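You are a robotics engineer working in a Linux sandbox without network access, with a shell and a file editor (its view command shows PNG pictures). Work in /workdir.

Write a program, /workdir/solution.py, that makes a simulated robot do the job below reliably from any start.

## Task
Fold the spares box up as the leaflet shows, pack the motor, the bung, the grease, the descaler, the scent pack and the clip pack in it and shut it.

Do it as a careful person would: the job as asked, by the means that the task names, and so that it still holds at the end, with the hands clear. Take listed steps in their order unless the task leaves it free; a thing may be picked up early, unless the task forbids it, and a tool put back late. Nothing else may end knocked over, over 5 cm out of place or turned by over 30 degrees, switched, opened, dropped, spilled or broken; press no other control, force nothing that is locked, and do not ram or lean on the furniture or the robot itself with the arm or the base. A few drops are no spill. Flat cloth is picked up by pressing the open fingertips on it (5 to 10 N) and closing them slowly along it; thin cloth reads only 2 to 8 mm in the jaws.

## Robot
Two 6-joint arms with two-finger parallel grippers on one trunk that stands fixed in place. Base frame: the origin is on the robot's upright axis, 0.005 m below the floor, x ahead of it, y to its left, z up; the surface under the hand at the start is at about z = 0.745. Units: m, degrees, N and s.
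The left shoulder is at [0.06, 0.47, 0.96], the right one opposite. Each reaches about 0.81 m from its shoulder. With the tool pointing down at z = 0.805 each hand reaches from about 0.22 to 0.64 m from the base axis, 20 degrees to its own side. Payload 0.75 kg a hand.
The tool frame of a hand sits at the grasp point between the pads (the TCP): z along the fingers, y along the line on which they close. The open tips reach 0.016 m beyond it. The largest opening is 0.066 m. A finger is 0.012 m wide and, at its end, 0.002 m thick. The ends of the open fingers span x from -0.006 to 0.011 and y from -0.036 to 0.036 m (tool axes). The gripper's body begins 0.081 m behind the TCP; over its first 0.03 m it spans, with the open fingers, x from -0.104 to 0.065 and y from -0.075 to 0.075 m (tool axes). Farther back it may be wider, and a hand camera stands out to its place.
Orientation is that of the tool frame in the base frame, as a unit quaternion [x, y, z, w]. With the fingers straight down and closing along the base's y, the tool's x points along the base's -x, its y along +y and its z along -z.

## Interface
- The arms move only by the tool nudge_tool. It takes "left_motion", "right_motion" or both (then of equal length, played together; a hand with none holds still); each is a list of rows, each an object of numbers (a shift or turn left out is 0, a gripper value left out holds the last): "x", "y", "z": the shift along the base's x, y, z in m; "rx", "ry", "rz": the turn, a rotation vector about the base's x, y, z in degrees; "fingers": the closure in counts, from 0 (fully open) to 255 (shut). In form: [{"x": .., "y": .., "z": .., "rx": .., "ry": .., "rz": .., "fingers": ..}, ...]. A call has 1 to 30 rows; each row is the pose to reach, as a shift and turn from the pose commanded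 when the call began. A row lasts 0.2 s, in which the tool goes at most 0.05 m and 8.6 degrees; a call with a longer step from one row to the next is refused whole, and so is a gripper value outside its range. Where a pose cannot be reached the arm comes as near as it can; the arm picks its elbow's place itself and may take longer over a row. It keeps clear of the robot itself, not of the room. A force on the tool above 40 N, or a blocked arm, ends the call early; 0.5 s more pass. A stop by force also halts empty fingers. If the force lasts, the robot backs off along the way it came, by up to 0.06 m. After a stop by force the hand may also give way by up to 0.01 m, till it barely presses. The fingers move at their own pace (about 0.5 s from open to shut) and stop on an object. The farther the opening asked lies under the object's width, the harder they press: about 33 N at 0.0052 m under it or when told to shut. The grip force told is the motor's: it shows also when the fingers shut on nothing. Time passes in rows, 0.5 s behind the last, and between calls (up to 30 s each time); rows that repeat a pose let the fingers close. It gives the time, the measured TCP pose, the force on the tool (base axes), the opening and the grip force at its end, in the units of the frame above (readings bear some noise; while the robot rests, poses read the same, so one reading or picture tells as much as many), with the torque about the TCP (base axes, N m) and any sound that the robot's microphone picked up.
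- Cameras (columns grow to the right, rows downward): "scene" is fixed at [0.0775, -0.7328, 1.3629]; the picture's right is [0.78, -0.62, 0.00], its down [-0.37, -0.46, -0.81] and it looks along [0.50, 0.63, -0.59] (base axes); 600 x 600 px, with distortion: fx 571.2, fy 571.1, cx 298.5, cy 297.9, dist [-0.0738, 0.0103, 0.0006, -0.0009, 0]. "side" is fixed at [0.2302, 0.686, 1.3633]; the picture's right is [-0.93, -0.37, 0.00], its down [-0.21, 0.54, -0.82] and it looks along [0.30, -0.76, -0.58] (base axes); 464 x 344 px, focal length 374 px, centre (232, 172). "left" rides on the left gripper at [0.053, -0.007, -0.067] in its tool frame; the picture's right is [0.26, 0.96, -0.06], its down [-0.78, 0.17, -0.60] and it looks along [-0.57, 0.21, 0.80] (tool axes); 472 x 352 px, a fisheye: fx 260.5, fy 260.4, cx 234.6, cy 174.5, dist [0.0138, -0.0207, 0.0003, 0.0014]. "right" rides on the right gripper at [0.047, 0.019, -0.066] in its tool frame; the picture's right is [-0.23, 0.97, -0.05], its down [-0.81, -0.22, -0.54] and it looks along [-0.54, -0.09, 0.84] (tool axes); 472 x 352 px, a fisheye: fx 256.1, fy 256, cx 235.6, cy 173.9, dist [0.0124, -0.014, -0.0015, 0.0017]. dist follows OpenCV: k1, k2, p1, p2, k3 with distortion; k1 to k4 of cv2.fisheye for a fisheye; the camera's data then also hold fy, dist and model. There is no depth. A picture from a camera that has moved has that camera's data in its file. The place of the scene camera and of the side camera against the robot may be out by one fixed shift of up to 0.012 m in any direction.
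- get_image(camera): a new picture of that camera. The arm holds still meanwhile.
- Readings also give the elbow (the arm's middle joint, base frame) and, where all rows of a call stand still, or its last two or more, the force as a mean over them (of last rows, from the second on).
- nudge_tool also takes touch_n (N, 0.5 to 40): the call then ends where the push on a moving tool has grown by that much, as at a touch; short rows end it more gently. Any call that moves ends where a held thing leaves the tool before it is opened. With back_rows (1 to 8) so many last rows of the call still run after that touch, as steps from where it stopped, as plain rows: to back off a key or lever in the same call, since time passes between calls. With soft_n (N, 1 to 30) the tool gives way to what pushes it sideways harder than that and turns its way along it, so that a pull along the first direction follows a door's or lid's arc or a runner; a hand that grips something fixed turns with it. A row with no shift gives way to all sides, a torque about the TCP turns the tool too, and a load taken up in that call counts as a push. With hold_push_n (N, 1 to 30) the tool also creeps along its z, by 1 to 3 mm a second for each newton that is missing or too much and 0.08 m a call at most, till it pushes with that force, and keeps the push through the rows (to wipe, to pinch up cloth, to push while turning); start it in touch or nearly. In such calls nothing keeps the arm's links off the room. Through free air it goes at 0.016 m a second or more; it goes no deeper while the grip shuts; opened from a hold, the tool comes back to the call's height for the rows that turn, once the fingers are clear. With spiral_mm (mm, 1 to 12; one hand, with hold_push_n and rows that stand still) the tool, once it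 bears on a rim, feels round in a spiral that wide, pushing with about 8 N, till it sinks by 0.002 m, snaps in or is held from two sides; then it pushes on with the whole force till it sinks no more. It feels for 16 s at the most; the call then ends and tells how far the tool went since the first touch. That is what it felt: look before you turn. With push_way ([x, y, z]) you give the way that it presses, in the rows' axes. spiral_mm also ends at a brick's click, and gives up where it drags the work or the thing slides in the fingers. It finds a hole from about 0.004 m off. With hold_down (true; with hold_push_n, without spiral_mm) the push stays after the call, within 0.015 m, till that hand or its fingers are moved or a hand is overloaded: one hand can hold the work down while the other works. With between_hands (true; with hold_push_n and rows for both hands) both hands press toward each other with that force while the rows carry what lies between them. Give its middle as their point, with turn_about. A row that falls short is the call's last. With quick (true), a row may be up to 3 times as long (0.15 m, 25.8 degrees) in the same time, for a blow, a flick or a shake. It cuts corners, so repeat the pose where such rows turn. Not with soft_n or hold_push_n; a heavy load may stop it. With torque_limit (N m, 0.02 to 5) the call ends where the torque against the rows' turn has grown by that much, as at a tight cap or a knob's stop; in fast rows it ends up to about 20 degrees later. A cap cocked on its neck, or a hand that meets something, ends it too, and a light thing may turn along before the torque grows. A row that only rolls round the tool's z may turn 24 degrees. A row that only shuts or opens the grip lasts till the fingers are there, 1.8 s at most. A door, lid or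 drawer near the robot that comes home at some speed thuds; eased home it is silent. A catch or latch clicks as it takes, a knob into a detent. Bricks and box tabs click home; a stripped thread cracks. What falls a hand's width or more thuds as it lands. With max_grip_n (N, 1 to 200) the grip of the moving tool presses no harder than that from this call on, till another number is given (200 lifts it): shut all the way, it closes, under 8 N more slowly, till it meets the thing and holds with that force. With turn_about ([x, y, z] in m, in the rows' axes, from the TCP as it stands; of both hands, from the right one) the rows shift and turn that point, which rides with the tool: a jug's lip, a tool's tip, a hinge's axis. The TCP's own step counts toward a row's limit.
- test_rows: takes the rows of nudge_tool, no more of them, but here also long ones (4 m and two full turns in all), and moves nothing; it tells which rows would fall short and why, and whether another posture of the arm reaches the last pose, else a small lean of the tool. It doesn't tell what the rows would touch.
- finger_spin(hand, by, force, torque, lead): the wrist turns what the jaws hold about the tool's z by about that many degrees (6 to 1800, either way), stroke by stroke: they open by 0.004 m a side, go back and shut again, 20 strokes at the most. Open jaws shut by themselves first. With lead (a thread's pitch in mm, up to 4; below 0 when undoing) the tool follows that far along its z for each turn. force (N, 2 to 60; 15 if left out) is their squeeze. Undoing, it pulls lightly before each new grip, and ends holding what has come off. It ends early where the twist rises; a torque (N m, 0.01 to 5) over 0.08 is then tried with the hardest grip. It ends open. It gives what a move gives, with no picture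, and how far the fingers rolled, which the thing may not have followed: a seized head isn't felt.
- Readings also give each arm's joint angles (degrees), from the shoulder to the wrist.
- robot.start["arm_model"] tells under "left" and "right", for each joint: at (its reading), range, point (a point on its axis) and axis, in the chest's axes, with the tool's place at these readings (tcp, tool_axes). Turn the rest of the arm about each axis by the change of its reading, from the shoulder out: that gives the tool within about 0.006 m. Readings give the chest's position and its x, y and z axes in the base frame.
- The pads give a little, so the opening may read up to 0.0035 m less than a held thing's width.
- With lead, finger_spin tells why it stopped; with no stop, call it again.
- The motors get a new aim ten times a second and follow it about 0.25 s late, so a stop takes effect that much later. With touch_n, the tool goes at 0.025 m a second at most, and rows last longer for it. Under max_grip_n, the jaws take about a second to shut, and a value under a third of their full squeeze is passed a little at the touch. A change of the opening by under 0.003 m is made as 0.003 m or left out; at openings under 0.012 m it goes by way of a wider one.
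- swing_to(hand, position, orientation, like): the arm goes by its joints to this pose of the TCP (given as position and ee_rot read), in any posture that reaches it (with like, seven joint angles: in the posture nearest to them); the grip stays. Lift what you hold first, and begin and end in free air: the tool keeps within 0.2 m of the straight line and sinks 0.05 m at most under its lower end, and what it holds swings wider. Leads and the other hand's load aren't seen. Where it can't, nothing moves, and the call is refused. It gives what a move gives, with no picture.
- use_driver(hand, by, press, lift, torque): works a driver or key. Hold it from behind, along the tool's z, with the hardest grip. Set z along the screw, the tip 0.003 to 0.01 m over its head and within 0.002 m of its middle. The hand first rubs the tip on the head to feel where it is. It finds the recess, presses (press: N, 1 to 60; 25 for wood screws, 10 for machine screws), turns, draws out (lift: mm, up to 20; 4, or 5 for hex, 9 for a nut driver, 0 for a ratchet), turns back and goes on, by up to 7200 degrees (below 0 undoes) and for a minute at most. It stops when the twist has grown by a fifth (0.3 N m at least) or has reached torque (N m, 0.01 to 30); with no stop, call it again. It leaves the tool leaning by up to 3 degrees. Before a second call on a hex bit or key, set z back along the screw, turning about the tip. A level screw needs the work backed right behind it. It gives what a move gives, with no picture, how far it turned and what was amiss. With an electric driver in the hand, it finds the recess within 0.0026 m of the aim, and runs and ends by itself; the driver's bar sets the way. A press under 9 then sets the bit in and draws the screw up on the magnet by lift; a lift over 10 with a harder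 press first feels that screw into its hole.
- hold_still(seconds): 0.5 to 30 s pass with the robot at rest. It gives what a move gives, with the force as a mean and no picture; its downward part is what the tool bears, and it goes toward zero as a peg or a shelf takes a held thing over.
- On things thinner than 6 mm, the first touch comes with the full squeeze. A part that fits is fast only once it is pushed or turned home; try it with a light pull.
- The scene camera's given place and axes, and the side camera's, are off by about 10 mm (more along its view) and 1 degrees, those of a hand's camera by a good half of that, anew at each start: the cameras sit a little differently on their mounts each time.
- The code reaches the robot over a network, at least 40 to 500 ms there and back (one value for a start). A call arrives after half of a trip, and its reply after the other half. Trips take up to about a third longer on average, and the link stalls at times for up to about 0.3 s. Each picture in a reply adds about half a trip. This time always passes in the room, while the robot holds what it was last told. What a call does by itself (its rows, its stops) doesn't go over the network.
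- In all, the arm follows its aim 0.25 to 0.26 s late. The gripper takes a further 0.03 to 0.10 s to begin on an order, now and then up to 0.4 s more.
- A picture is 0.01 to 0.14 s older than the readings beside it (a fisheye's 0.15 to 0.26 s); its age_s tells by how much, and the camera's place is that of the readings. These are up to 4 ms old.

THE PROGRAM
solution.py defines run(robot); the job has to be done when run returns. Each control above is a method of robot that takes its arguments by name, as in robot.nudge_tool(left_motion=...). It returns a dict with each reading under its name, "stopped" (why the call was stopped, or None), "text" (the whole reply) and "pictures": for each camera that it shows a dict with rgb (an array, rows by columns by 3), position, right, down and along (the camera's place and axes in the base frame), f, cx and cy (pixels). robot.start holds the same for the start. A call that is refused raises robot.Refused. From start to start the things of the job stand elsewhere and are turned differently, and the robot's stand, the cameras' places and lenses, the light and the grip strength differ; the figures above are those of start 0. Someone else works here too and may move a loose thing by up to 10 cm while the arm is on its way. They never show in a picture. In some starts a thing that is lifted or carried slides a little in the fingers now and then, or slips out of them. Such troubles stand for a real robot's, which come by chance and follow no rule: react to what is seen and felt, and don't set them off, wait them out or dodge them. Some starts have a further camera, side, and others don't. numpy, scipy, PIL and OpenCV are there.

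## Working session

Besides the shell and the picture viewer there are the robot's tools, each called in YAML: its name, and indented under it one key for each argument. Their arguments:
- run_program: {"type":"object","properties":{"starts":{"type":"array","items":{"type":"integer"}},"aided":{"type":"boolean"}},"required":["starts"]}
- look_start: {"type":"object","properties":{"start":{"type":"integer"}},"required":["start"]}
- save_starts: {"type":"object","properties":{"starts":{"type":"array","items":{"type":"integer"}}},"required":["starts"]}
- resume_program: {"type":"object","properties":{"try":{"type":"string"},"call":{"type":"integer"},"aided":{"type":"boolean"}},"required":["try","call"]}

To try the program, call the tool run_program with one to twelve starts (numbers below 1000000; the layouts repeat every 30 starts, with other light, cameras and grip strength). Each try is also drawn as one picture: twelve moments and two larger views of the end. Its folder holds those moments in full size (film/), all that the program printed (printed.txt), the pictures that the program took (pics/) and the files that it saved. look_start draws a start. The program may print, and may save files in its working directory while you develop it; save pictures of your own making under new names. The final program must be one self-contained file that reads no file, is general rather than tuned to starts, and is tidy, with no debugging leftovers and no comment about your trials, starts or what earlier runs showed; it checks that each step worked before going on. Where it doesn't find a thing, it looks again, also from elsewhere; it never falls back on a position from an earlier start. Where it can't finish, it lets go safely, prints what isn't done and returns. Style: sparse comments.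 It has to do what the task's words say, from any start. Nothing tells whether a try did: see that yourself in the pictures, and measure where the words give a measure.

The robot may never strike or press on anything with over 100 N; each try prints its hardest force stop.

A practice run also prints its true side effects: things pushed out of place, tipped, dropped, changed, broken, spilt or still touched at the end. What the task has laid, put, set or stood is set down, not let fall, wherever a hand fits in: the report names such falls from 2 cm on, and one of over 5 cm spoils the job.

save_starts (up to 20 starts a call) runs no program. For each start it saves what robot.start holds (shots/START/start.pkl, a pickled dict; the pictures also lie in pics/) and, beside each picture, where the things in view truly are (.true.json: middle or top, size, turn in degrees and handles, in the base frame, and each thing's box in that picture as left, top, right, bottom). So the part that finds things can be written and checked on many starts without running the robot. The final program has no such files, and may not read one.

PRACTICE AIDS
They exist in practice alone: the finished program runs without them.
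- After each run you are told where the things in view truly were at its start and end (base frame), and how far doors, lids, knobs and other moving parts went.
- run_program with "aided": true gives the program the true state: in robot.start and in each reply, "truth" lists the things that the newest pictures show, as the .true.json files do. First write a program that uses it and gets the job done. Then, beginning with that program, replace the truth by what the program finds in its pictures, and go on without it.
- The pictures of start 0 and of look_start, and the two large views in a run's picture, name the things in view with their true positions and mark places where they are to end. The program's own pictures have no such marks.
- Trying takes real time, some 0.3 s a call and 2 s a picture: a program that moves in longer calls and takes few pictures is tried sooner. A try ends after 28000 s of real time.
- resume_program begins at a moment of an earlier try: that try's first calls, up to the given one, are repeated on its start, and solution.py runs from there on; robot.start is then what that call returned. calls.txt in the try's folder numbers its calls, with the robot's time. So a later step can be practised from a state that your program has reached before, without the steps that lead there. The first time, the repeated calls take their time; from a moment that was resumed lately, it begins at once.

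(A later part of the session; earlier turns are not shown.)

```bash
cd /workdir; cat src/d_arms.py src/f_plan.py
```

```text
class Trouble(Exception):
    """A step did not work."""


MAX_OPENING = 0.066
TIP = np.array([3, 0, 15]) * MM
STIFFNESS = np.array([45, 265, 227, 78, 37, 10.4])
SAG = np.radians([0, 0.168, 0.158, 0.8, 0.7, 0])
FRICTION = np.radians([0.22, 0.1, 0.3, 0.12, 0.06, 0.3])
LOAD_FRICTION = np.radians([0, 0.09, 0.035, 0, 0, 0])


def gravity_torque(hand, q):
    tool, points, axes = chain(hand, q)
    masses = np.array([0, 0.79, 0.32, 0.41, 0.115, 0.6])
    forearm = points[3] - points[2]
    centres = np.array([points[0], points[1] + 0.7 * (points[2] - points[1]), points[2] + 0.35 * forearm,
                        points[2] + 0.84 * forearm, points[3] + 0.047 * axes[5], apply(tool, [-0.015, 0, -0.09])])
    carried = np.cumsum(masses[::-1])[::-1]
    lever = np.cumsum((masses[:, None] * centres)[::-1], 0)[::-1] - carried[:, None] * points
    return 9.81 * (axes[:, 1] * lever[:, 0] - axes[:, 0] * lever[:, 1])


def between(A, B, t):
    turn = cv2.Rodrigues(rotvec(B[:3, :3] @ A[:3, :3].T) * t)[0]
    return frame(turn @ A[:3, :3], A[:3, 3] + t * (B[:3, 3] - A[:3, 3]))


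def apart(A, B):
    """Distance in metres and angle in degrees between two poses."""
    cosine = ((A[..., :3, :3] * B[..., :3, :3]).sum((-1, -2)) - 1) / 2
    return np.linalg.norm(B[..., :3, 3] - A[..., :3, 3], axis=-1), np.degrees(np.arccos(np.clip(cosine, -1, 1)))


class Arm:
    """One arm: its readings, what it was told, and where it truly is."""

    def __init__(self, hand, start):
        self.hand = hand
        self.shoulder = SHOULDER * [1, SIDE[hand], 1]
        self.errors = np.zeros(17)
        self.read(start)
        self.mount = inv(chain(hand, self.q)[0]) @ Picture(start["pictures"][hand]).pose
        self.sag, self.drag = np.ones(6), np.ones(6)
        self.lags = []
        self.asked = self.opening
        self.guess_told()

    def guess_told(self):
        """Work out the joints' aims from the motors' torque."""
        self.way, self.push = np.zeros(6), np.zeros(3)
        _, points, axes = chain(self.hand, self.q)
        self.told = self.q - self.lag(self.q, self.way) - np.cross(axes, points[3] - points) @ self.force / STIFFNESS

    def read(self, reading):
        q = joints_of(reading, self.hand)
        T = chain(self.hand, q)[0]
        T[:3, 3] = reading[self.hand + "_position"]
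        self.q = np.r_[solve_arm(self.hand, T, q)[0][:3], q[3:]]
        self.opening = reading[self.hand + "_opening"]
        self.force = np.array(reading.get(self.hand + "_mean force", reading[self.hand + "_force"]))

    def base(self, errors):
        return frame(None, self.shoulder) @ twist(np.append(errors[:5], 0)) @ frame(None, -self.shoulder)

    def tool(self, q=None, errors=None):
        errors = self.errors if errors is None else errors
        return self.base(errors) @ chain(self.hand, (self.q if q is None else q) + errors[5:11])[0]

    def lens(self, errors=None):
        return self.mount @ twist((self.errors if errors is None else errors)[11:])

    def solve(self, T, near=None):
        offsets = self.errors[5:11]
        q, spare = solve_arm(self.hand, inv(self.base(self.errors)) @ T, None if near is None else near + offsets)
        return q - offsets, spare

    def lag(self, q, way):
        """How far the joints stay off their aim when they move that way."""
        load = gravity_torque(self.hand, q)
        return self.sag * SAG * load - way * self.drag * (FRICTION + LOAD_FRICTION * np.abs(load))

    def learn_lag(self, moved):
        load = gravity_torque(self.hand, self.q)
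        terms = [SAG * load, -self.way * (FRICTION + LOAD_FRICTION * np.abs(load)), self.q - self.told]
        self.lags = self.lags[-40:] + [np.array(terms) * moved]
        for j, data in enumerate(np.degrees(self.lags).transpose(2, 0, 1)):
            data = np.vstack([data, [[0.4, 0, 0.4], [0, 0.2, 0.2]]])
            self.sag[j], self.drag[j] = np.clip(np.linalg.lstsq(data[:, :2], data[:, 2], rcond=None)[0], 0, 2.5)

    def route(self, poses, forces, openings, step, turn):
        """Joint angles, pushes and openings along straight lines through the poses."""
        route, loads, A = [self.q], [np.append(self.push, self.asked)], self.tool()
        for B, load in zip(poses, np.column_stack([forces, openings])):
            distance, angle = apart(A, B)
            count = max(1, int(np.ceil(max(distance / step, angle / turn, np.linalg.norm(load - loads[-1]) / 4))))
            loads += list(np.linspace(loads[-1], load, count + 1)[1:])
            for i in range(count):
                route.append(self.solve(between(A, B, (i + 1) / count), route[-1])[0])
            A = B
        return route[1:], np.array(loads)[1:, :3], np.array(loads)[1:, 3]

    def give(self, q, force):
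        """How far the aims have to lead the joints for the fingertips to push with that force."""
        tool, points, axes = chain(self.hand, q)
        return np.cross(axes, apply(tool, TIP) - points) @ force / STIFFNESS

    def bridged(self, aims, openings):
        """(aim, opening) rows, with further ones wherever a step is too long for a row."""
        rows = [(self.told, None)]
        for q, opening in zip(aims, np.broadcast_to(openings, len(aims))):
            distance, angle = apart(chain(self.hand, rows[-1][0])[0], chain(self.hand, q)[0])
            rows += [(a, opening) for a in np.linspace(rows[-1][0], q, int(max(distance / 0.04, angle / 7.5)) + 2)[1:]]
        return rows[1:]

    def rows(self, plan):
        origin, rows = chain(self.hand, self.told)[0], []
        for self.told, opening in plan:
            T = chain(self.hand, self.told)[0]
            values = np.r_[T[:3, 3] - origin[:3, 3], np.degrees(rotvec(T[:3, :3] @ origin[:3, :3].T))]
            rows.append(dict(zip(("x", "y", "z", "rx", "ry", "rz"), values.tolist())))
            if opening is not None:
                self.asked, rows[-1]["fingers"] = float(opening), closure(opening)
        return rows

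    def aims(self, route):
        """What the joints have to be told in order to follow the route."""
        aims, at = [], self.q.copy()
        for q in route:
            moving = np.abs(q - at) > np.radians(0.03)
            self.way = np.where(moving, np.sign(q - at), self.way)
            at = np.where(moving, q, at)
            aims.append(q - self.lag(q, self.way))
        return aims


def closure(opening):
    return float(np.clip(255 * (1 - opening / MAX_OPENING), 0, 255))


class Rig:
    """Both arms and the cameras."""

    def __init__(self, robot):
        self.robot = robot
        self.arms = {hand: Arm(hand, robot.start) for hand in SIDE}
        self.reply = robot.start
        self.brace = None

    def other(self, arm):
        return self.arms["left" if arm.hand == "right" else "right"]

    def _note(self, reply):
        self.reply = reply
        for arm in self.arms.values():
            arm.read(reply)

    def send(self, aims, openings=None, carrying=False, **options):
        """Play joint aims, {arm: [q, ...]}, and openings, {arm: m or [m, ...]}, as rows."""
        plans = {arm: arm.bridged(qs, (openings or {}).get(arm)) for arm, qs in aims.items()}
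        stops = 0
        while plans:
            count = min(30, max(map(len, plans.values())))
            motions = {arm.hand + "_motion": arm.rows((plan + plan[-1:] * count)[:count]) for arm, plan in plans.items()}
            self._note(self.robot.nudge_tool(**motions, **options))
            why = self.reply["stopped"] or "short" in self.reply["text"] and "a move fell short"
            if not why:
                plans = {arm: plan[count:] for arm, plan in plans.items() if plan[count:]}
                continue
            row, stops = re.search(r"row (\d+)", why), stops + 1
            left = {arm: plans.get(arm, [])[int(row[1]) - 1 if row else count:] or [(arm.told, None)] for arm in self.arms.values()}
            for arm in self.arms.values():
                arm.guess_told()
            if carrying or stops > 5 or "left the tool" not in why:
                self.brace = None
                raise Trouble(why)
            plans = {arm: arm.bridged(*zip(*plan)) for arm, plan in left.items()}

    def follow(self, arm, poses, forces=np.zeros(3), step=0.01, turn=6, opening=None, rest=1):
        """Go through the poses in straight lines while the fingertips push with the forces."""
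        openings = np.broadcast_to(arm.asked if opening is None else opening, len(poses))
        route, pushes, openings = arm.route(poses, np.broadcast_to(forces, (len(poses), 3)), openings, step, turn)
        aims = [a + arm.give(q, push) for a, q, push in zip(arm.aims(route), route, pushes)]
        self.send({arm: aims + aims[-1:] * rest}, opening is not None and {arm: np.pad(openings, (0, rest), "edge")})
        arm.push = pushes[-1]

    def lean(self, arm, force, firm=1.0):
        """Push on what the fingertips rest against; firm is the share of the joints' friction that is added."""
        lead = arm.give(arm.q, force)
        arm.way = firm * np.clip(lead / np.radians(0.2), -1, 1)
        goal = arm.q - arm.lag(arm.q, arm.way) + lead
        self.send({arm: arm.told + np.outer([0.35, 0.7, 1, 1], goal - arm.told)})
        arm.push = force

    def wait(self, seconds):
        self._note(self.robot.hold_still(seconds=seconds))

    def settle(self, arm, T, within=0.7 * MM, tries=3):
        """Correct a pose in free air."""
        goal = arm.solve(T, arm.q)[0]
        for _ in range(tries):
            if apart(arm.tool(), T)[0] < within:
                break
            miss = goal - arm.q
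            way = np.where(np.abs(miss) > np.radians(0.05), np.sign(miss), arm.way)
            told = np.where(way == arm.way, arm.told + miss, goal - arm.lag(goal, 0.9 * way))
            arm.way = way
            self.send({arm: [told] * 2})

    def swing(self, arm, T):
        q = arm.solve(T)[0]
        arm.way = np.sign(q - arm.q)
        told = q - arm.lag(q, arm.way)
        T = chain(arm.hand, told)[0]
        like = np.insert(np.degrees(told) * [-SIDE[arm.hand], 1, 1, -SIDE[arm.hand], 1, -SIDE[arm.hand]], 2, 0)
        self._note(self.robot.swing_to(hand=arm.hand, position=T[:3, 3].tolist(), like=like.tolist(),
                                       orientation=Rotation.from_matrix(T[:3, :3]).as_quat().tolist()))
        arm.told = told

    def fingers(self, arm, opening, **options):
        self.send({arm: [arm.told] * 2}, {arm: [opening]}, **options)

    def look(self, arm):
        picture = Picture(self.robot.get_image(camera=arm.hand)["pictures"][arm.hand])
        picture.q = solve_arm(arm.hand, picture.pose @ inv(arm.mount), arm.q)[0]
        picture.arm = arm
        picture.pose = arm.tool(picture.q) @ arm.lens()
        return picture
FINGER_BALLS = np.array([
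    (0, 1, 14, 1), (6, 1, 14, 1), (-1, 3, 7, 2.5), (7, 3, 7, 2.5), (-3, 4, -1, 3.5), (8, 4, -1, 3.5),
    (-6, 6, -10, 5), (9, 6, -10, 5), (-10, 9, -21, 6.5), (12, 9, -21, 6.5), (-14, 11, -33, 8), (15, 11, -33, 8),
    (-20, 14, -47, 9), (21, 14, -47, 9), (-10, 16, -63, 13), (10, 16, -63, 13)]) * MM
BODY_BALLS = np.array(
    [(x, y, -85, 16) for x in (-9, 9) for y in (-62, -37, -12, 12, 37, 62)]
    + [(52, -12, -78, 13), (52, 12, -78, 13), (32, 0, -82, 14), (-92, -10, -112, 20), (-92, 10, -112, 20),
       (-60, 0, -121, 18), (-15, 0, -115, 30), (0, 0, -155, 32), (0, 0, -200, 42)]) * MM
FOREARM_BALLS = np.linspace(0, 0.85, 6)
COMFORT = np.r_[np.tile(5 * MM - 0.08 * FINGER_BALLS[:, 2], 2), [12 * MM] * (len(BODY_BALLS) + len(FOREARM_BALLS))]
STAND_FRONT, STAND_TOP = 0.18, 0.85


def hand_balls(opening):
    finger = FINGER_BALLS + [0, opening / 2, 0, 0]
    return np.vstack([finger, finger * [1, -1, 1, 1], BODY_BALLS])


def finger_edges(finger, opening):
    """Tip corners and edge directions of the finger on the +y or -y side, or of both as one (0)."""
    flanks = [(finger, 0, 0.087), (finger, 2 * MM, 0.4)] if finger else [(-1, 2 * MM, 0.4), (1, 2 * MM, 0.4)]
    corners = [(TIP[0] + x * 5 * MM, s * (opening / 2 + y), 16 * MM) for x in (-1, 1) for s, y, _ in flanks]
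    return np.array(corners), np.array([(0.35 * x, s * slope, -1) for x in (-1, 1) for s, _, slope in flanks])


def arm_balls(arm, route, opening):
    """Centres (..., balls, 3) and radii of spheres that cover the hand and the forearm."""
    balls = hand_balls(opening)
    tool, points, _ = chain(arm.hand, np.asarray(route) + arm.errors[5:11])
    forearm = points[..., 2:3, :] + FOREARM_BALLS[:, None] * (points[..., 3:4, :] - points[..., 2:3, :])
    centres = np.concatenate([apply(tool, balls[:, :3]), forearm], -2)
    return apply(arm.base(arm.errors), centres), np.r_[balls[:, 3], [0.04] * len(FOREARM_BALLS)]


def block_distance(points, low, high):
    d = np.maximum(low - points, points - high)
    outside = np.maximum(d, 0)
    return (np.sqrt(np.einsum("...i,...i", outside, outside))
            + np.minimum(np.maximum(np.maximum(d[..., 0], d[..., 1]), d[..., 2]), 0))


class Scene:
    """What is known of the table and the things on it."""

    def __init__(self):
        self.box = None
        self.angles = dict.fromkeys(PANELS, 0.0)
        self.table = NOMINAL_TABLE
        self.blocks = {}

    def crease(self, name, angles=None):
        """Frame of a panel's crease: x out along the unfolded panel, y its inner normal, z the axis."""
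        parent = panel_frames({**self.angles, **(angles or {})})[PANELS[name][0]]
        return self.box @ parent @ CREASES[name]

    def gaps(self, centres, radii, angles=None, touched=(), finger=0):
        """Distance of each sphere from the nearest obstacle; the finger may meet what is touched."""
        blocks = {"table": (np.eye(4), [-9, -9, 0], [9, 9, self.table]),
                  "stand": (np.eye(4), [-1, -1, 0], [STAND_FRONT, 1, STAND_TOP]), **self.blocks}
        if self.box is not None:
            frames = panel_frames({**self.angles, **(angles or {})})
            blocks.update({name: (self.box @ frames[name], *SLABS[name]) for name in PANELS})
        exempt = np.zeros(len(radii))
        exempt[len(FINGER_BALLS) * (finger < 0):len(FINGER_BALLS) * (2 - (finger > 0))] = 1
        nearest = np.ones(centres.shape[:-1])
        for name, (pose, low, high) in blocks.items():
            distance = block_distance(apply(inv(pose), centres.reshape(-1, 3)), low, high).reshape(nearest.shape)
            nearest = np.minimum(nearest, distance + exempt * (name in touched))
        return nearest - radii


def ball_gaps(centres, radii, others, other_radii):
    other_radii = np.broadcast_to(other_radii, others.shape[:-1]).ravel()
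    others = others.reshape(-1, 3)
    squares = (centres ** 2).sum(-1)[..., None] + (others ** 2).sum(-1) - 2 * centres @ others.T
    return (np.sqrt(np.maximum(squares, 0)) - other_radii).min(-1) - radii


def joint_line(arm, a, b, step=0.02, turn=5.5):
    move = np.abs(b - a)
    count = int(np.ceil(max(np.degrees(move).max() / turn, apart(arm.tool(a), arm.tool(b))[0] / step, 1)))
    while True:
        line = np.linspace(a, b, count + 1)
        poses = chain(arm.hand, line)[0]
        excess = (np.transpose(apart(poses[:-1], poses[1:])) / [1.4 * step, 1.15 * turn]).max()
        if excess <= 1:
            return line[1:]
        count = int(np.ceil(count * excess))


class Mover(Rig):
    """Moves through free air that keep clear of the scene and of the other arm."""

    def __init__(self, robot):
        super().__init__(robot)
        self.scene = Scene()
        self.random = np.random.default_rng(0)

    def clearance(self, arm, route, opening):
        balls, other = arm_balls(arm, route, opening), self.other(arm)
        return np.minimum(self.scene.gaps(*balls),
                          ball_gaps(*balls, *arm_balls(other, other.q, other.opening)) - 8 * MM).min(-1)

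    def reachable(self, arm, point):
        """The orientations with which the fingertips can be brought to a point."""
        return ORIENTATIONS[posture_margin(*arm.solve(frame(ORIENTATIONS, point - ORIENTATIONS @ TIP))) > -0.4]

    def choose(self, arm, paths, merit, opening, states=None, touched=(), finger=0, avoid=None, floor=-np.inf):
        """Index and score of the best of many paths (paths, steps, 4, 4); states are the folds at each step."""
        def bonus(margin):
            return np.where(margin > 0, -2 * (1 - np.minimum(margin, 1)) ** 2, -np.inf)

        q, spare = arm.solve(paths, arm.solve(paths[:, paths.shape[1] // 2])[0][:, None])
        scores = merit + bonus(posture_margin(q, spare).min(1)) - 0.1 * (q[..., 3] ** 2).max(1)
        order = np.argsort(-scores)
        best = None, floor
        for first in range(0, min(len(order), 4000), 100):
            batch = order[first:first + 100]
            batch = batch[scores[batch] > best[1]]
            room = np.ones(len(batch))
            for k in range(paths.shape[1]):
                if len(batch):
                    balls = arm_balls(arm, q[batch, k], np.broadcast_to(opening, paths.shape[1])[k])
                    gaps = self.scene.gaps(*balls, states and states[k], touched, finger)
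                    if avoid:
                        gaps = np.minimum(gaps, (ball_gaps(*balls, *avoid) - 12 * MM) * COMFORT / (25 * MM))
                    room = np.minimum(room, (gaps / COMFORT).min(1))
                    batch, room = (v[scores[batch] + bonus(room) > best[1]] for v in (batch, room))
            if len(batch):
                rated = scores[batch] + bonus(room)
                best = batch[rated.argmax()], rated.max()
        return best

    def _detours(self, arm, goal):
        def moved(q, up, back):
            T = arm.tool(q)
            wrist = T[:3, 3] - T[:3, 2] * WRIST - arm.shoulder
            shifted = wrist + EZ * up - unit(wrist * [1, 1, 0]) * back
            shifted *= min(1, 0.595 / np.linalg.norm(shifted))
            raised = arm.solve(frame(T[:3, :3], T[:3, 3] + shifted - wrist), q)[0]
            return raised if posture_margin(raised, 1) > 0 else np.r_[raised[:3], q[3:]]

        yield []
        for up, back in ((0.03, 0), (0.07, 0), (0.07, 0.06), (0.12, 0.03), (0.12, 0.12), (0.2, 0.06), (0.2, 0.18)):
            yield [moved(goal, up, back)]
            yield [moved(arm.q, up, back)]
            yield [moved(arm.q, up, back), moved(goal, up, back)]
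        for _ in range(150):
            ends = [moved(q, *self.random.uniform(0, [0.2, 0.15])) for q in (arm.q, goal)]
            for q in ends:
                q[0] += self.random.normal(0, 0.12)
            middle = moved(sum(ends) / 2, *self.random.uniform(0, [0.1, 0.15]))
            yield [ends[0], middle, ends[1]]

    def plan(self, arm, goal, opening, margin=0.018):
        ends = self.clearance(arm, [arm.q, goal], opening)
        places = [arm.tool(q)[:3, 3] for q in (arm.q, goal)]
        best = (-1, None)
        for vias in self._detours(arm, goal):
            if any(posture_margin(q, 1) < -0.3 for q in vias):
                continue
            stops = [arm.q] + vias + [goal]
            route = [q for a, b in zip(stops, stops[1:]) for q in joint_line(arm, a, b)]
            path = arm.tool(np.array(route))[:, :3, 3]
            needed = np.min([np.full(len(route), margin)] + [gap - 3 * MM + 0.2 * np.linalg.norm(path - p, axis=1)
                                                             for gap, p in zip(ends, places)], 0)
            slack = (self.clearance(arm, route, opening) - needed).min()
            if slack > best[0]:
                best = slack, route
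            if slack >= 0:
                break
        if best[0] < -0.01:
            raise Trouble("no clear way for the %s arm" % arm.hand)
        return best[1]

    def travel(self, arm, T, opening=None, exact=False, near=None):
        goal, spare = arm.solve(T, near)
        if posture_margin(goal, spare) < -0.3:
            raise Trouble("a place is out of the %s arm's reach" % arm.hand)
        opening = arm.asked if opening is None else opening
        route = [arm.q] + self.plan(arm, goal, max(opening, arm.opening))
        self.send({arm: arm.aims(route[1:] + route[-1:] * 2)}, None if opening == arm.asked else {arm: [opening]})
        arm.learn_lag((route[-1] - route[max(0, len(route) - 4)]) * arm.way > np.radians(0.7))
        if exact:
            self.settle(arm, T)

    def park(self, arm):
        self.travel(arm, frame(aim(-EZ, rot(EZ, -30 * SIDE[arm.hand]) @ -EX), [0.34, SIDE[arm.hand] * 0.42, 0.98]))
```

```bash
cd /workdir; cat src/e_blank.py src/g_survey.py src/i_strokes.py
```

```text
NOMINAL_TABLE = 0.743
ERROR_SPREAD = np.r_[[5 * MM, 5 * MM, 1.5 * MM], np.radians([0.5, 0.5, 1.5, 0.8, 0.8, 3, 3, 3]),
                     [4 * MM] * 3, np.radians([0.3] * 3)]


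def smooth(picture, sigma=0.8):
    return cv2.GaussianBlur(picture.rgb.astype(np.float32), (0, 0), sigma)


def redness(rgb):
    return np.log((rgb[..., 0] + 8) / (rgb[..., 1] + 8))


def dark_parts(rgb):
    """The robot's own black parts, a little enlarged."""
    kernel = np.ones((7, 7), np.uint8)
    return cv2.dilate(cv2.morphologyEx((rgb.max(2) < 45).astype(np.uint8), cv2.MORPH_OPEN, kernel), kernel)


def card_threshold(rgb):
    """The redness that parts the card from the table."""
    values = np.clip(redness(rgb)[rgb.max(2) > 50] * 160 + 128, 0, 255).astype(np.uint8)
    level = cv2.threshold(values.reshape(1, -1), 0, 255, cv2.THRESH_OTSU)[0]
    return float(np.clip((level - 128) / 160, -0.15, 0.2))


def spot_blank(picture, level=NOMINAL_TABLE, cell=5 * MM):
    """Rough pose of the flat blank in one picture, and a score for it."""
    rgb = smooth(picture)
    limit = card_threshold(rgb)
    xs, ys = np.arange(-0.1, 1.0, cell), np.arange(-0.7, 0.7, cell)
    grid = np.stack([*np.meshgrid(xs, ys), np.full((len(ys), len(xs)), level)], -1)
    card = (redness(rgb) > limit) & (rgb[..., 0] > 1.08 * rgb[..., 2])
    vote = (np.where(card, 1, np.where(redness(rgb) < limit, -1, -0.5)) * (dark_parts(rgb) == 0)).astype(np.float32)
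    top = sample(vote, picture.project(grid)) * (apply(inv(picture.pose), grid)[..., 2] > 0.05)
    half = int(0.37 / cell)
    shape = np.zeros((2 * half + 1,) * 2, np.uint8)
    for panel in PANELS.values():
        cv2.fillPoly(shape, [np.round(panel[3] / cell + half).astype(np.int32)], 1)
    band = np.ones((9, 9), np.uint8)
    template = (2.0 * shape - cv2.dilate(shape, band) - 0.7 * cv2.erode(shape, band)).astype(np.float32)
    best = (-1, None)
    for yaw in range(-180, 180, 4):
        rotated = cv2.warpAffine(template, cv2.getRotationMatrix2D((half, half), -yaw, 1), template.shape)
        _, score, _, (i, j) = cv2.minMaxLoc(cv2.matchTemplate(top.astype(np.float32), rotated, cv2.TM_CCORR))
        if score > best[0]:
            best = score, frame(rot(EZ, yaw), [xs[i + half], ys[j + half], level])
    return best[1], best[0] / np.abs(template).sum()


def image_normals(picture, points, normals, tangents, pose):
    uv = picture.project(points, pose)
    along = unit(picture.project(points + tangents * MM, pose) - uv)
    across = np.column_stack([along[:, 1], -along[:, 0]])
    return uv, across * np.sign(((picture.project(points + normals * MM, pose) - uv) * across).sum(1))[:, None]


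def peaks(scores, allowed, offsets):
    """Per row the strongest allowed peak: its place and its height."""
    rows = np.arange(len(scores))
    crest = np.zeros_like(allowed)
    crest[:, 1:-1] = (scores[:, 1:-1] >= scores[:, :-2]) & (scores[:, 1:-1] > scores[:, 2:])
    rated = np.where(allowed & crest, scores, 0)
    k = np.clip(rated.argmax(1), 1, scores.shape[1] - 2)
    a, b, c = scores[rows, k - 1], scores[rows, k], scores[rows, k + 1]
    shift = np.clip(0.5 * (a - c) / np.minimum(a - 2 * b + c, -1e-6), -1, 1)
    return offsets[k] + shift * (offsets[1] - offsets[0]), rated[rows, k]


def fit_blank(picture, view, reach=30):
    """Camera pose in the frame of the flat blank and its weight matrix, or None."""
    points, normals = OUTLINE
    rgb = smooth(picture)
    red, limit = redness(rgb), card_threshold(rgb)
    strength, dark = rgb @ np.float32([1, -0.7, 0]), dark_parts(rgb).astype(np.float32)
    for span in [r for r in (45, 30, 20, 12, 7, 4, 3) if r <= reach]:
        uv, across = image_normals(picture, points, normals, np.cross(normals, EZ), view)
        offsets = np.arange(-span - 3, span + 3.01, 0.5)
        lines = uv[:, None] + across[:, None] * offsets[:, None]
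        profile, colour = sample(strength, lines), sample(red, lines)
        allowed = ((colour[:, :-12] > limit) & (colour[:, 12:] < colour[:, :-12] - 0.1)
                   & (sample(dark, lines)[:, 6:-6] < 0.5) & picture.inside(lines[:, 6:-6], 5))
        shift, height = peaks(profile[:, 4:-8] - profile[:, 8:-4], allowed, offsets[6:-6])
        found = height > 6
        if found.sum() < 40:
            return None
        seen = (uv + across * shift[:, None])[found]
        fit = least_squares(lambda x: ((picture.project(points[found], view @ twist(x)) - seen) * across[found]).sum(1),
                            np.zeros(6), loss="cauchy", f_scale=max(0.5, span / 6), x_scale=[MM] * 3 + [0.004] * 3,
                            max_nfev=15)
        view = view @ twist(fit.x)
    close = np.abs(fit.fun) < 1
    expected = (picture.inside(uv, 5) & (sample(dark, uv) < 0.5)).sum()
    if close.sum() < max(60, 0.55 * expected):
        return None
    spread = 0.7 ** 2 * np.linalg.inv(fit.jac[close].T @ fit.jac[close]) + np.diag([0.25 * MM] * 3 + [0.001] * 3) ** 2
    return view, np.linalg.cholesky(np.linalg.inv(spread)).T


def calibrate(arms, box, sightings):
    """Fit the arms' errors and the blank's pose to (picture, view, weight) sightings."""
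    size = len(ERROR_SPREAD)

    def placed(x):
        return box @ frame(rot(EZ, x[-1]), x[-4:-1] * 0.01)

    def misses(x):
        errors = {arm: x[i * size:(i + 1) * size] * ERROR_SPREAD for i, arm in enumerate(arms)}
        lenses = {arm: arm.lens(errors[arm]) for arm in arms}
        bases = {arm: inv(placed(x)) @ arm.base(errors[arm]) for arm in arms}
        rows = []
        for picture, view, weight in sightings:
            arm = picture.arm
            D = inv(view) @ bases[arm] @ chain(arm.hand, picture.q + errors[arm][5:11])[0] @ lenses[arm]
            rows.append(weight @ np.r_[D[:3, 3], (D[[2, 0, 1], [1, 2, 0]] - D[[1, 2, 0], [2, 0, 1]]) / 2])
        return np.array(rows)

    x = np.concatenate([arm.errors / ERROR_SPREAD for arm in arms] + [np.zeros(4)])
    trust = np.ones((len(sightings), 1))
    for turn in range(5):
        now = misses(x)
        if turn > 1:
            trust = 1 / np.sqrt(1 + (now ** 2).mean(1, keepdims=True) / 6)
        slopes = np.array([((misses(x + 1e-4 * e) - now) * trust).ravel() / 1e-4 for e in np.eye(len(x))]).T
        x = x - np.linalg.lstsq(np.vstack([slopes, np.eye(len(x))[:-4]]), np.r_[(now * trust).ravel(), x[:-4]],
                                rcond=None)[0]
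    for i, arm in enumerate(arms):
        arm.errors = x[i * size:(i + 1) * size] * ERROR_SPREAD
    return placed(x), np.sqrt((misses(x) ** 2).mean(1))
def bearing(arm, point):
    d = point - arm.shoulder
    return np.degrees(np.arctan2(d[1], d[0]))


class Surveyor(Mover):
    """Finds the blank and uses it to calibrate the arms."""

    def find_blank(self):
        pictures = [Picture(data) for data in self.robot.start["pictures"].values()]
        spots = sorted(((*spot_blank(p), p) for p in pictures), key=lambda s: -s[1])
        for box, _, picture in spots:
            if fit_blank(picture, inv(box) @ picture.pose, 20):
                self.scene.box = box
                return
        raise Trouble("the flat box was not found")

    def calibration_views(self, arm, count):
        """Varied postures from which the hand camera sees much of the blank's outline."""
        lens, options = Picture(self.robot.start["pictures"][arm.hand]), []
        outline = apply(self.scene.box, OUTLINE[0])
        for _ in range(4000):
            target = apply(self.scene.box, [0, 0.06, 0]) + self.random.normal(0, [0.04, 0.07, 0])
            R = pointing(bearing(arm, target) + self.random.uniform(-80, 80), self.random.uniform(0, 55),
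                         self.random.uniform(-180, 180))
            sight = R @ unit([-0.72, 0, 0.7])
            if sight[2] > -0.5:
                continue
            T = frame(R, target + sight * self.random.uniform(0.17, 0.3) / sight[2] - R @ arm.mount[:3, 3])
            q, spare = arm.solve(T)
            if posture_margin(q, spare) < 0.4 or abs(q[3]) > 1.5 or T[0, 3] > 0.48 or T[2, 3] < self.scene.table + 0.1:
                continue
            uv = lens.project(outline, T @ arm.mount)
            if (lens.inside(uv, 15) & ((uv[:, 1] < 140) | (abs(uv[:, 0] - lens.c[0]) < 80))).sum() < 140:
                continue
            if self.clearance(arm, [q], MAX_OPENING)[0] > 0.05:
                options.append(q)
            if len(options) >= 80:
                break
        options, scale = np.array(options), np.array([2, 2, 2, 1, 1.5, 0.6])
        chosen = [options[np.argmax([arm.tool(q)[2, 3] - arm.tool(q)[2, 2] * 0.2 for q in options])]]
        while len(chosen) < count:
            chosen.append(options[np.min([np.linalg.norm((options - q) * scale, axis=1) for q in chosen], 0).argmax()])
        views = [chosen.pop(0)]
        while chosen:
            views.append(chosen.pop(int(np.argmin([np.abs(q - views[-1]).max() for q in chosen]))))
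        return views

    def calibrate_arms(self):
        sightings = []
        arms = list(self.arms.values())
        for arm in arms:
            self.swing(arm, frame(aim(-EZ, -EX), [0.33, SIDE[arm.hand] * 0.4, 1.0]))
        for arm in arms:
            own = 0
            for q in self.calibration_views(arm, 11):
                self.travel(arm, arm.tool(q), MAX_OPENING)
                picture = self.look(arm)
                fit = fit_blank(picture, inv(self.scene.box) @ picture.pose, 20) if own else None
                fit = fit or fit_blank(picture, inv(spot_blank(picture)[0]) @ picture.pose)
                fit = fit or fit_blank(picture, inv(self.scene.box) @ picture.pose, 45)
                if fit:
                    sightings.append((picture, *fit))
                    own += 1
                    if own in (1, 3, 6):
                        self.scene.box = calibrate(arms, self.scene.box, sightings)[0]
            self.park(arm)
        self.scene.box, misses = calibrate(arms, self.scene.box, sightings)
        self.scene.table = self.scene.box[2, 3] - HALF_CARD * MM
        print("calibration", misses)
CREASE_MOMENT = 0.75


def lowest(R, corners):
    """For each orientation, the corner that lies lowest."""
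    heights = R[..., 2, :] @ corners.T
    weights = np.exp((heights.min(-1, keepdims=True) - heights) / (0.5 * MM))
    return weights @ corners / weights.sum(-1, keepdims=True)


def placed(R, tool_points, places):
    return frame(R, places - (R @ tool_points[..., None])[..., 0])


def pairs(R, options):
    """Every orientation with every option."""
    options = np.asarray(options, float)
    return np.repeat(R, len(options), 0), np.tile(options, (len(R),) + (1,) * (options.ndim - 1))


def extent(crease, names):
    """Low and high corner of flat panels in the frame of a crease."""
    points = np.vstack([np.insert(PANELS[name][3], 2, 0, 1) for name in names])
    points = apply(inv(CREASES[crease]), points)
    return points.min(0), points.max(0)


def moment(name):
    low, high = extent(name, [name])
    return CREASE_MOMENT * (high[2] - low[2])


def sprung_back(angle):
    return max(0, 0.64 * (angle - 15))


class Stroke:
    """A planned path of one hand."""

    def __init__(self, arm, poses, opening, score, **more):
        self.arm, self.poses, self.opening, self.score = arm, poses, opening, score
        self.route = arm.solve(poses, arm.solve(poses[len(poses) // 2])[0])[0]
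        self.balls = arm_balls(arm, self.route, opening)
        self.__dict__.update(more)


class Folder(Surveyor):
    """Holding the card down, prying panels off the table and bending them."""

    def standing(self, arm):
        return arm_balls(arm, arm.q, arm.opening)

    def begin(self, stroke, exact=False):
        self.travel(stroke.arm, stroke.poses[0], stroke.opening, exact, stroke.route[0])

    def plan_hold(self, arm, spots, strokes=()):
        """Fingertips on one of the spots of the bottom, clear of the other hand's strokes."""
        spots = np.insert(np.array(spots, float), 2, HALF_CARD, 1) * MM
        R = self.reachable(arm, apply(self.scene.box, spots.mean(0)))
        R, spots = pairs(R[R[:, 2, 2] < -0.6], spots)
        down = placed(R, lowest(R, finger_edges(0, 0)[0]), apply(self.scene.box, spots))
        merit = R[:, 2, 2] - 8 * np.linalg.norm(spots - spots[0], axis=1)
        states = [{}] + [state for stroke in strokes for state in stroke.states[::-2]]
        avoid = (np.vstack([s.balls[0] for s in strokes]), strokes[0].balls[1]) if strokes else None
        i, score = self.choose(arm, np.stack([frame(None, EZ * 0.015) @ down] + [down] * len(states), 1), merit, 0,
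                               [{}] + states, ("table", "bottom"), 0, avoid)
        return i is not None and Stroke(arm, np.array([frame(None, EZ * 0.015) @ down[i], down[i]]), 0, score)

    def hold(self, stroke, force):
        self.let_go()
        self.begin(stroke)
        self.follow(stroke.arm, stroke.poses[1:], step=0.006, rest=0)
        self.lean(stroke.arm, -EZ * force, 0.3)
        self.brace = stroke.arm, stroke.arm.told

    def let_go(self):
        if self.brace:
            arm, self.brace = self.brace[0], None
            self.follow(arm, [arm.tool(), frame(None, EZ * 0.015) @ arm.tool()], rest=0)

    def plan_pry(self, arm, name, rim, spots, angle, avoid=None):
        """One finger presses on the cut edge of the flat panel rim and carries it round the crease."""
        H, length = self.scene.crease(name), extent(name, [rim])[1][0] - 3.1 * MM * (rim == "inner")
        angles = np.linspace(0, angle, 4)
        ring = turned(2, np.radians(angles)) @ [length, -MM, 0]
        steps = np.vstack([[length + 7 * MM, 12 * MM, 0], [length + 7 * MM, -HALF_CARD * MM, 0], ring])
        states = [{name: a} for a in [0, 0, *angles]]
        options = self.reachable(arm, apply(H, [length, 0, np.mean(spots) * MM]))
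        best = None
        for finger in (-1, 1):
            corners, _ = finger_edges(finger, MAX_OPENING)
            face = options @ unit([0, -finger, -0.087]) @ H[:3, :3]
            R, along = pairs(options[(face[:, 0] < -0.7) & (face[:, 1] > 0.1) & (face[:, 1] < 0.55)], spots)
            face = R @ unit([0, -finger, -0.087]) @ H[:3, :3]
            tips = lowest(R, corners[::2])
            places = apply(H, steps + along[:, None, None] * EZ * MM)
            paths = placed(R[:, None], tips[:, None], places)
            edges = (R @ finger_edges(finger, 0)[1][::2].T).transpose(0, 2, 1) @ H[:3, :3]
            ahead = -((R @ (corners[::2].sum(0) - 2 * tips)[..., None])[..., 0] @ H[:3, 0])
            merit = (-6 * (face[:, 1] - 0.27) ** 2 - 3 * face[:, 2] ** 2 - 0.005 * abs(along - spots[0])
                     - 8 * np.maximum(0, 0.1 - edges[..., 0].min(1)) - np.maximum(0, ahead / MM))
            i, score = self.choose(arm, paths, merit, MAX_OPENING, states, ("table", *PANELS), finger, avoid,
                                   best.score if best else -np.inf)
            if i is not None:
                best = Stroke(arm, paths[i], MAX_OPENING, score, name=name, states=states, tip=tips[i], angle=angle,
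                              length=length)
        return best

    def pry(self, stroke, thrust):
        """True if the panel came along."""
        arm, H = stroke.arm, self.scene.crease(stroke.name)
        out = H[:3, 0]
        self.begin(stroke, exact=True)
        self.follow(arm, [frame(None, -EZ * MM) @ stroke.poses[1]], step=0.005, rest=0)
        self.lean(arm, -3 * EZ)
        level = frame(None, EZ * (apply(arm.tool(), stroke.tip) - apply(stroke.poses[2], stroke.tip)))
        self.follow(arm, [level @ stroke.poses[2]] * 2, [-3 * EZ - 1.5 * out, -3 * EZ - 0.7 * thrust * out], step=0.003, rest=0)
        self.lean(arm, -2 * EZ - thrust * out)
        start = apply(arm.tool(), stroke.tip)
        if (start - apply(stroke.poses[2], stroke.tip)) @ out < -0.02:
            return False
        turns = H[:3, :3] @ turned(2, np.radians(np.r_[1, 2, 4, 7, np.linspace(10, stroke.angle, 6)]))
        places = start + stroke.length * (turns[:, :, 0] - out)
        forces = turns[:, :, 1] * moment(stroke.name) / stroke.length
        forces[:4] -= np.outer([3, 2, 1, 0.5], EZ)
        forces -= turns[:, :, 0] * thrust * (1 + 0.7 * turns[:, 2:, 0])
        poses = placed(stroke.poses[2, :3, :3], stroke.tip, places)
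        self.follow(arm, poses, forces, step=stroke.length / 14)
        worked = np.linalg.norm(apply(arm.tool(), stroke.tip) - places[-1]) < 0.015
        print("pry", stroke.name, (apply(arm.tool(), stroke.tip) - places[-1]) @ turns[-1] / MM,
              (start - apply(stroke.poses[2], stroke.tip)) @ H[:3, :3] / MM)
        self.follow(arm, [poses[-2], poses[-3], frame(None, turns[-3, :, 0] * 0.012) @ poses[-3]],
                    [forces[-2] / 2, 0 * EZ, 0 * EZ])
        self.scene.angles[stroke.name] = sprung_back(stroke.angle)
        return worked

    def plan_wedge(self, arm, ear, angle, avoid=None):
        """One finger slides in under a raised ear as far as the side wall, and lifts that."""
        name = PANELS[ear][0]
        H = self.scene.crease(name)
        end = extent(name, [ear])
        end = np.sign(end[0][2]) * np.sort(np.abs([end[0][2], end[1][2]]))
        inward, floor = -np.sign(end[0]) * EZ, 0.5 * MM
        angles = np.linspace(0, angle, 4)
        under = np.array([40 * MM, floor, end[0]]) + inward * 4 * MM
        before = np.array([30 * MM, floor, end[1]]) - inward * 10 * MM
        steps = np.vstack([before + EY * 0.012, before, turned(2, np.radians(angles)) @ under])
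        states = [{name: a} for a in [0, 0, *angles]]
        options = self.reachable(arm, apply(H, under))
        best = None
        for finger in (-1, 1):
            face = options @ unit([0, -finger, -0.087]) @ H[:3, :3]
            way = options[:, :, 2] @ H[:3, :3]
            usable = (face[:, 1] > 0.7) & (way @ inward > 0.55)
            R, face, way = options[usable], face[usable], way[usable]
            corners = finger_edges(finger, MAX_OPENING)[0]
            tips = corners.mean(0) + R[:, 2] * (R[:, 2] @ (corners - corners.mean(0)).T).min(1)[:, None]
            paths = placed(R[:, None], tips[:, None], apply(H, steps))
            merit = 4 * (face[:, 1] - 1) - 3 * way[:, 0] ** 2
            i, score = self.choose(arm, paths, merit, MAX_OPENING, states, ("table", *PANELS), finger, avoid,
                                   best.score if best else -np.inf)
            if i is not None:
                best = Stroke(arm, paths[i], MAX_OPENING, score, name=name, states=states, tip=tips[i], angle=angle,
                              normals=(H[:3, :3] @ turned(2, np.radians(angles)))[:, :, 1])
        return best

    def wedge(self, stroke):
        arm = stroke.arm
        self.begin(stroke, exact=True)
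        self.follow(arm, stroke.poses[1:3], step=0.005, rest=0)
        self.follow(arm, stroke.poses[3:], stroke.normals[1:] * moment(stroke.name) / 0.036, step=0.004)
        print("wedge", (apply(arm.tool(), stroke.tip) - apply(stroke.poses[-1], stroke.tip)) / MM)
        out = frame(None, (stroke.poses[1] - stroke.poses[2])[:3, 3])
        self.follow(arm, [stroke.poses[-2], stroke.poses[-3], out @ stroke.poses[-3]])
        self.scene.angles[stroke.name] = sprung_back(stroke.angle)

    def plan_pinch(self, arm, name, panels, spots, angles, opening, avoid=None):
        """The jaws take a panel by its faces at a spot (radius, place along the crease) and turn it."""
        lean = np.radians(np.arange(-75, 76, 5))
        grips = np.array([aim([-np.cos(a), 0, np.sin(a)], [s * np.sin(a), 0, s * np.cos(a)]) for a in lean for s in (-1, 1)])
        grips, at = pairs(grips, np.insert(np.array(spots, float) * MM, 1, 0, 1))
        turns = self.scene.crease(name) @ frame(turned(2, np.radians([angles[0], angles[0], *angles])))
        paths = turns @ frame(grips, at)[:, None]
        paths[:, 0] = paths[:, 0] @ frame(None, -0.04 * EZ)
        states = [{}, {}] + [{name: a} for a in angles]
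        merit = -0.5 * grips[:, 2, 2] ** 2 - 10 * np.linalg.norm(at - at[0], axis=1)
        i, score = self.choose(arm, paths, merit, [opening] * 2 + [3 * MM] * len(angles), states, panels, 0, avoid)
        return i is not None and Stroke(arm, paths[i], opening, score, name=name, states=states, angles=angles)

    def plan_sweep(self, arm, name, panels, spots, angle, avoid=None, lead=12 * MM, fingers=(0, -1, 1)):
        """A finger pushes on the outer face of panels, at a spot (radius, place along the crease)."""
        H, (low, high) = self.scene.crease(name), extent(name, panels)
        spots = np.array(spots, float) * MM
        start = self.scene.angles[name]
        angles = np.r_[start, start, np.linspace(start, angle, max(3, int((angle - start) / 22) + 2))]
        frames = H @ frame(turned(2, np.radians(angles)))
        states = [{name: a} for a in angles]
        options = self.reachable(arm, apply(frames[len(angles) // 2 + 1], np.insert(spots.mean(0), 1, 0)))
        if abs(H[2, 2]) > 0.7:
            options = options[abs(options[:, :, 2] @ H[:3, 2]) > 0.8]
        best = None
        for finger in fingers:
            opening = MAX_OPENING * abs(finger)
            corners, edges = finger_edges(finger, opening)
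            R, at = pairs(options, spots)
            local = frames[:, :3, :3].transpose(0, 2, 1) @ R[:, None]
            ends = (corners - corners.mean(0)) @ local.transpose(0, 1, 3, 2) + np.insert(at, 1, 0, 1)[:, None, None]
            ways = edges @ local.transpose(0, 1, 3, 2)
            runs = ((np.where(ways > 0, high, low) - ends) / (ways + 1e-9))[..., ::2].min(-1).clip(0, 0.07)
            back = (ends[..., 1] + np.maximum(ways[..., 1], 0) * runs).max(-1)
            slant = (back - ends[..., 1].max(-1)) / np.minimum(high[::2] - at, at - low[::2] + [1, 0]).min(1)[:, None]
            places = np.stack(np.broadcast_arrays(at[:, :1], -back - HALF_CARD * MM, at[:, 1:]), -1)
            places[:, :2, 1] -= lead
            places = np.einsum("kij,nkj->nki", frames[:, :3, :3], places) + H[:3, 3]
            floor = self.scene.table + 2 * MM - (R[:, 2] @ (corners - corners.mean(0)).T).min(1)
            cramped = np.maximum(0, floor - places[:, 1, 2]) / lead
            places[:, :2, 2] += cramped[:, None] * lead
            places[:, 0] += unit(frames[0, :3, 0] * [1, 1, 0]) * 0.018 if frames[0, 2, 1] > 0.6 else -R[:, :, 2] * 0.02
            paths = placed(R[:, None], corners.mean(0), places)
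            merit = np.where(cramped < 0.9, -0.6 * slant[:, 2] ** 2 - 0.6 * slant[:, -1] ** 2 - 3 * abs(H[2, 2]) * (slant[:, 2:5] ** 2).mean(1) - cramped ** 2, -np.inf)
            i, score = self.choose(arm, paths, merit - 0.1 * abs(finger), opening, states, ("table", *panels), finger,
                                   avoid, best.score if best else -np.inf)
            if i is not None:
                best = Stroke(arm, paths[i], opening, score, name=name, states=states, tip=corners.mean(0),
                              angles=angles, radius=at[i, 0], normals=frames[:, :3, 1], finger=finger, slant=slant[i])
        return best

    def sweep(self, stroke, dwell=0, rest=None):
        """Bend, let the crease set, and ease off; gives the angle that was reached."""
        arm, angles = stroke.arm, stroke.angles
        forces = stroke.normals * moment(stroke.name) / stroke.radius * np.clip((angles - angles[0]) / 25, 0, 1)[:, None]
        self.begin(stroke)
        self.follow(arm, stroke.poses[1:], forces[1:], step=0.007)
        for _ in range(3):
            short = (apply(stroke.poses[-1], stroke.tip) - apply(arm.tool(), stroke.tip)) @ stroke.normals[-1]
            reached = angles[-1] - np.degrees(short / stroke.radius)
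            print("sweep", stroke.name, round(reached), arm.push)
            if reached > angles[-1] - 3:
                break
            self.follow(arm, stroke.poses[-1:], arm.push + stroke.normals[-1] * min(1, short / 0.006))
        if dwell:
            self.wait(dwell)
        self.scene.angles[stroke.name] = reached
        return reached

    def ease_off(self, stroke):
        rest = sprung_back(self.scene.angles[stroke.name])
        last = max(2, int(np.searchsorted(stroke.angles, rest)) - 1)
        away = frame(None, -stroke.normals[last] * 0.004 - stroke.poses[last, :3, 2] * 0.015) @ stroke.poses[last]
        self.follow(stroke.arm, [*stroke.poses[-2:last - 1:-1], away])
        self.scene.angles[stroke.name] = rest
```

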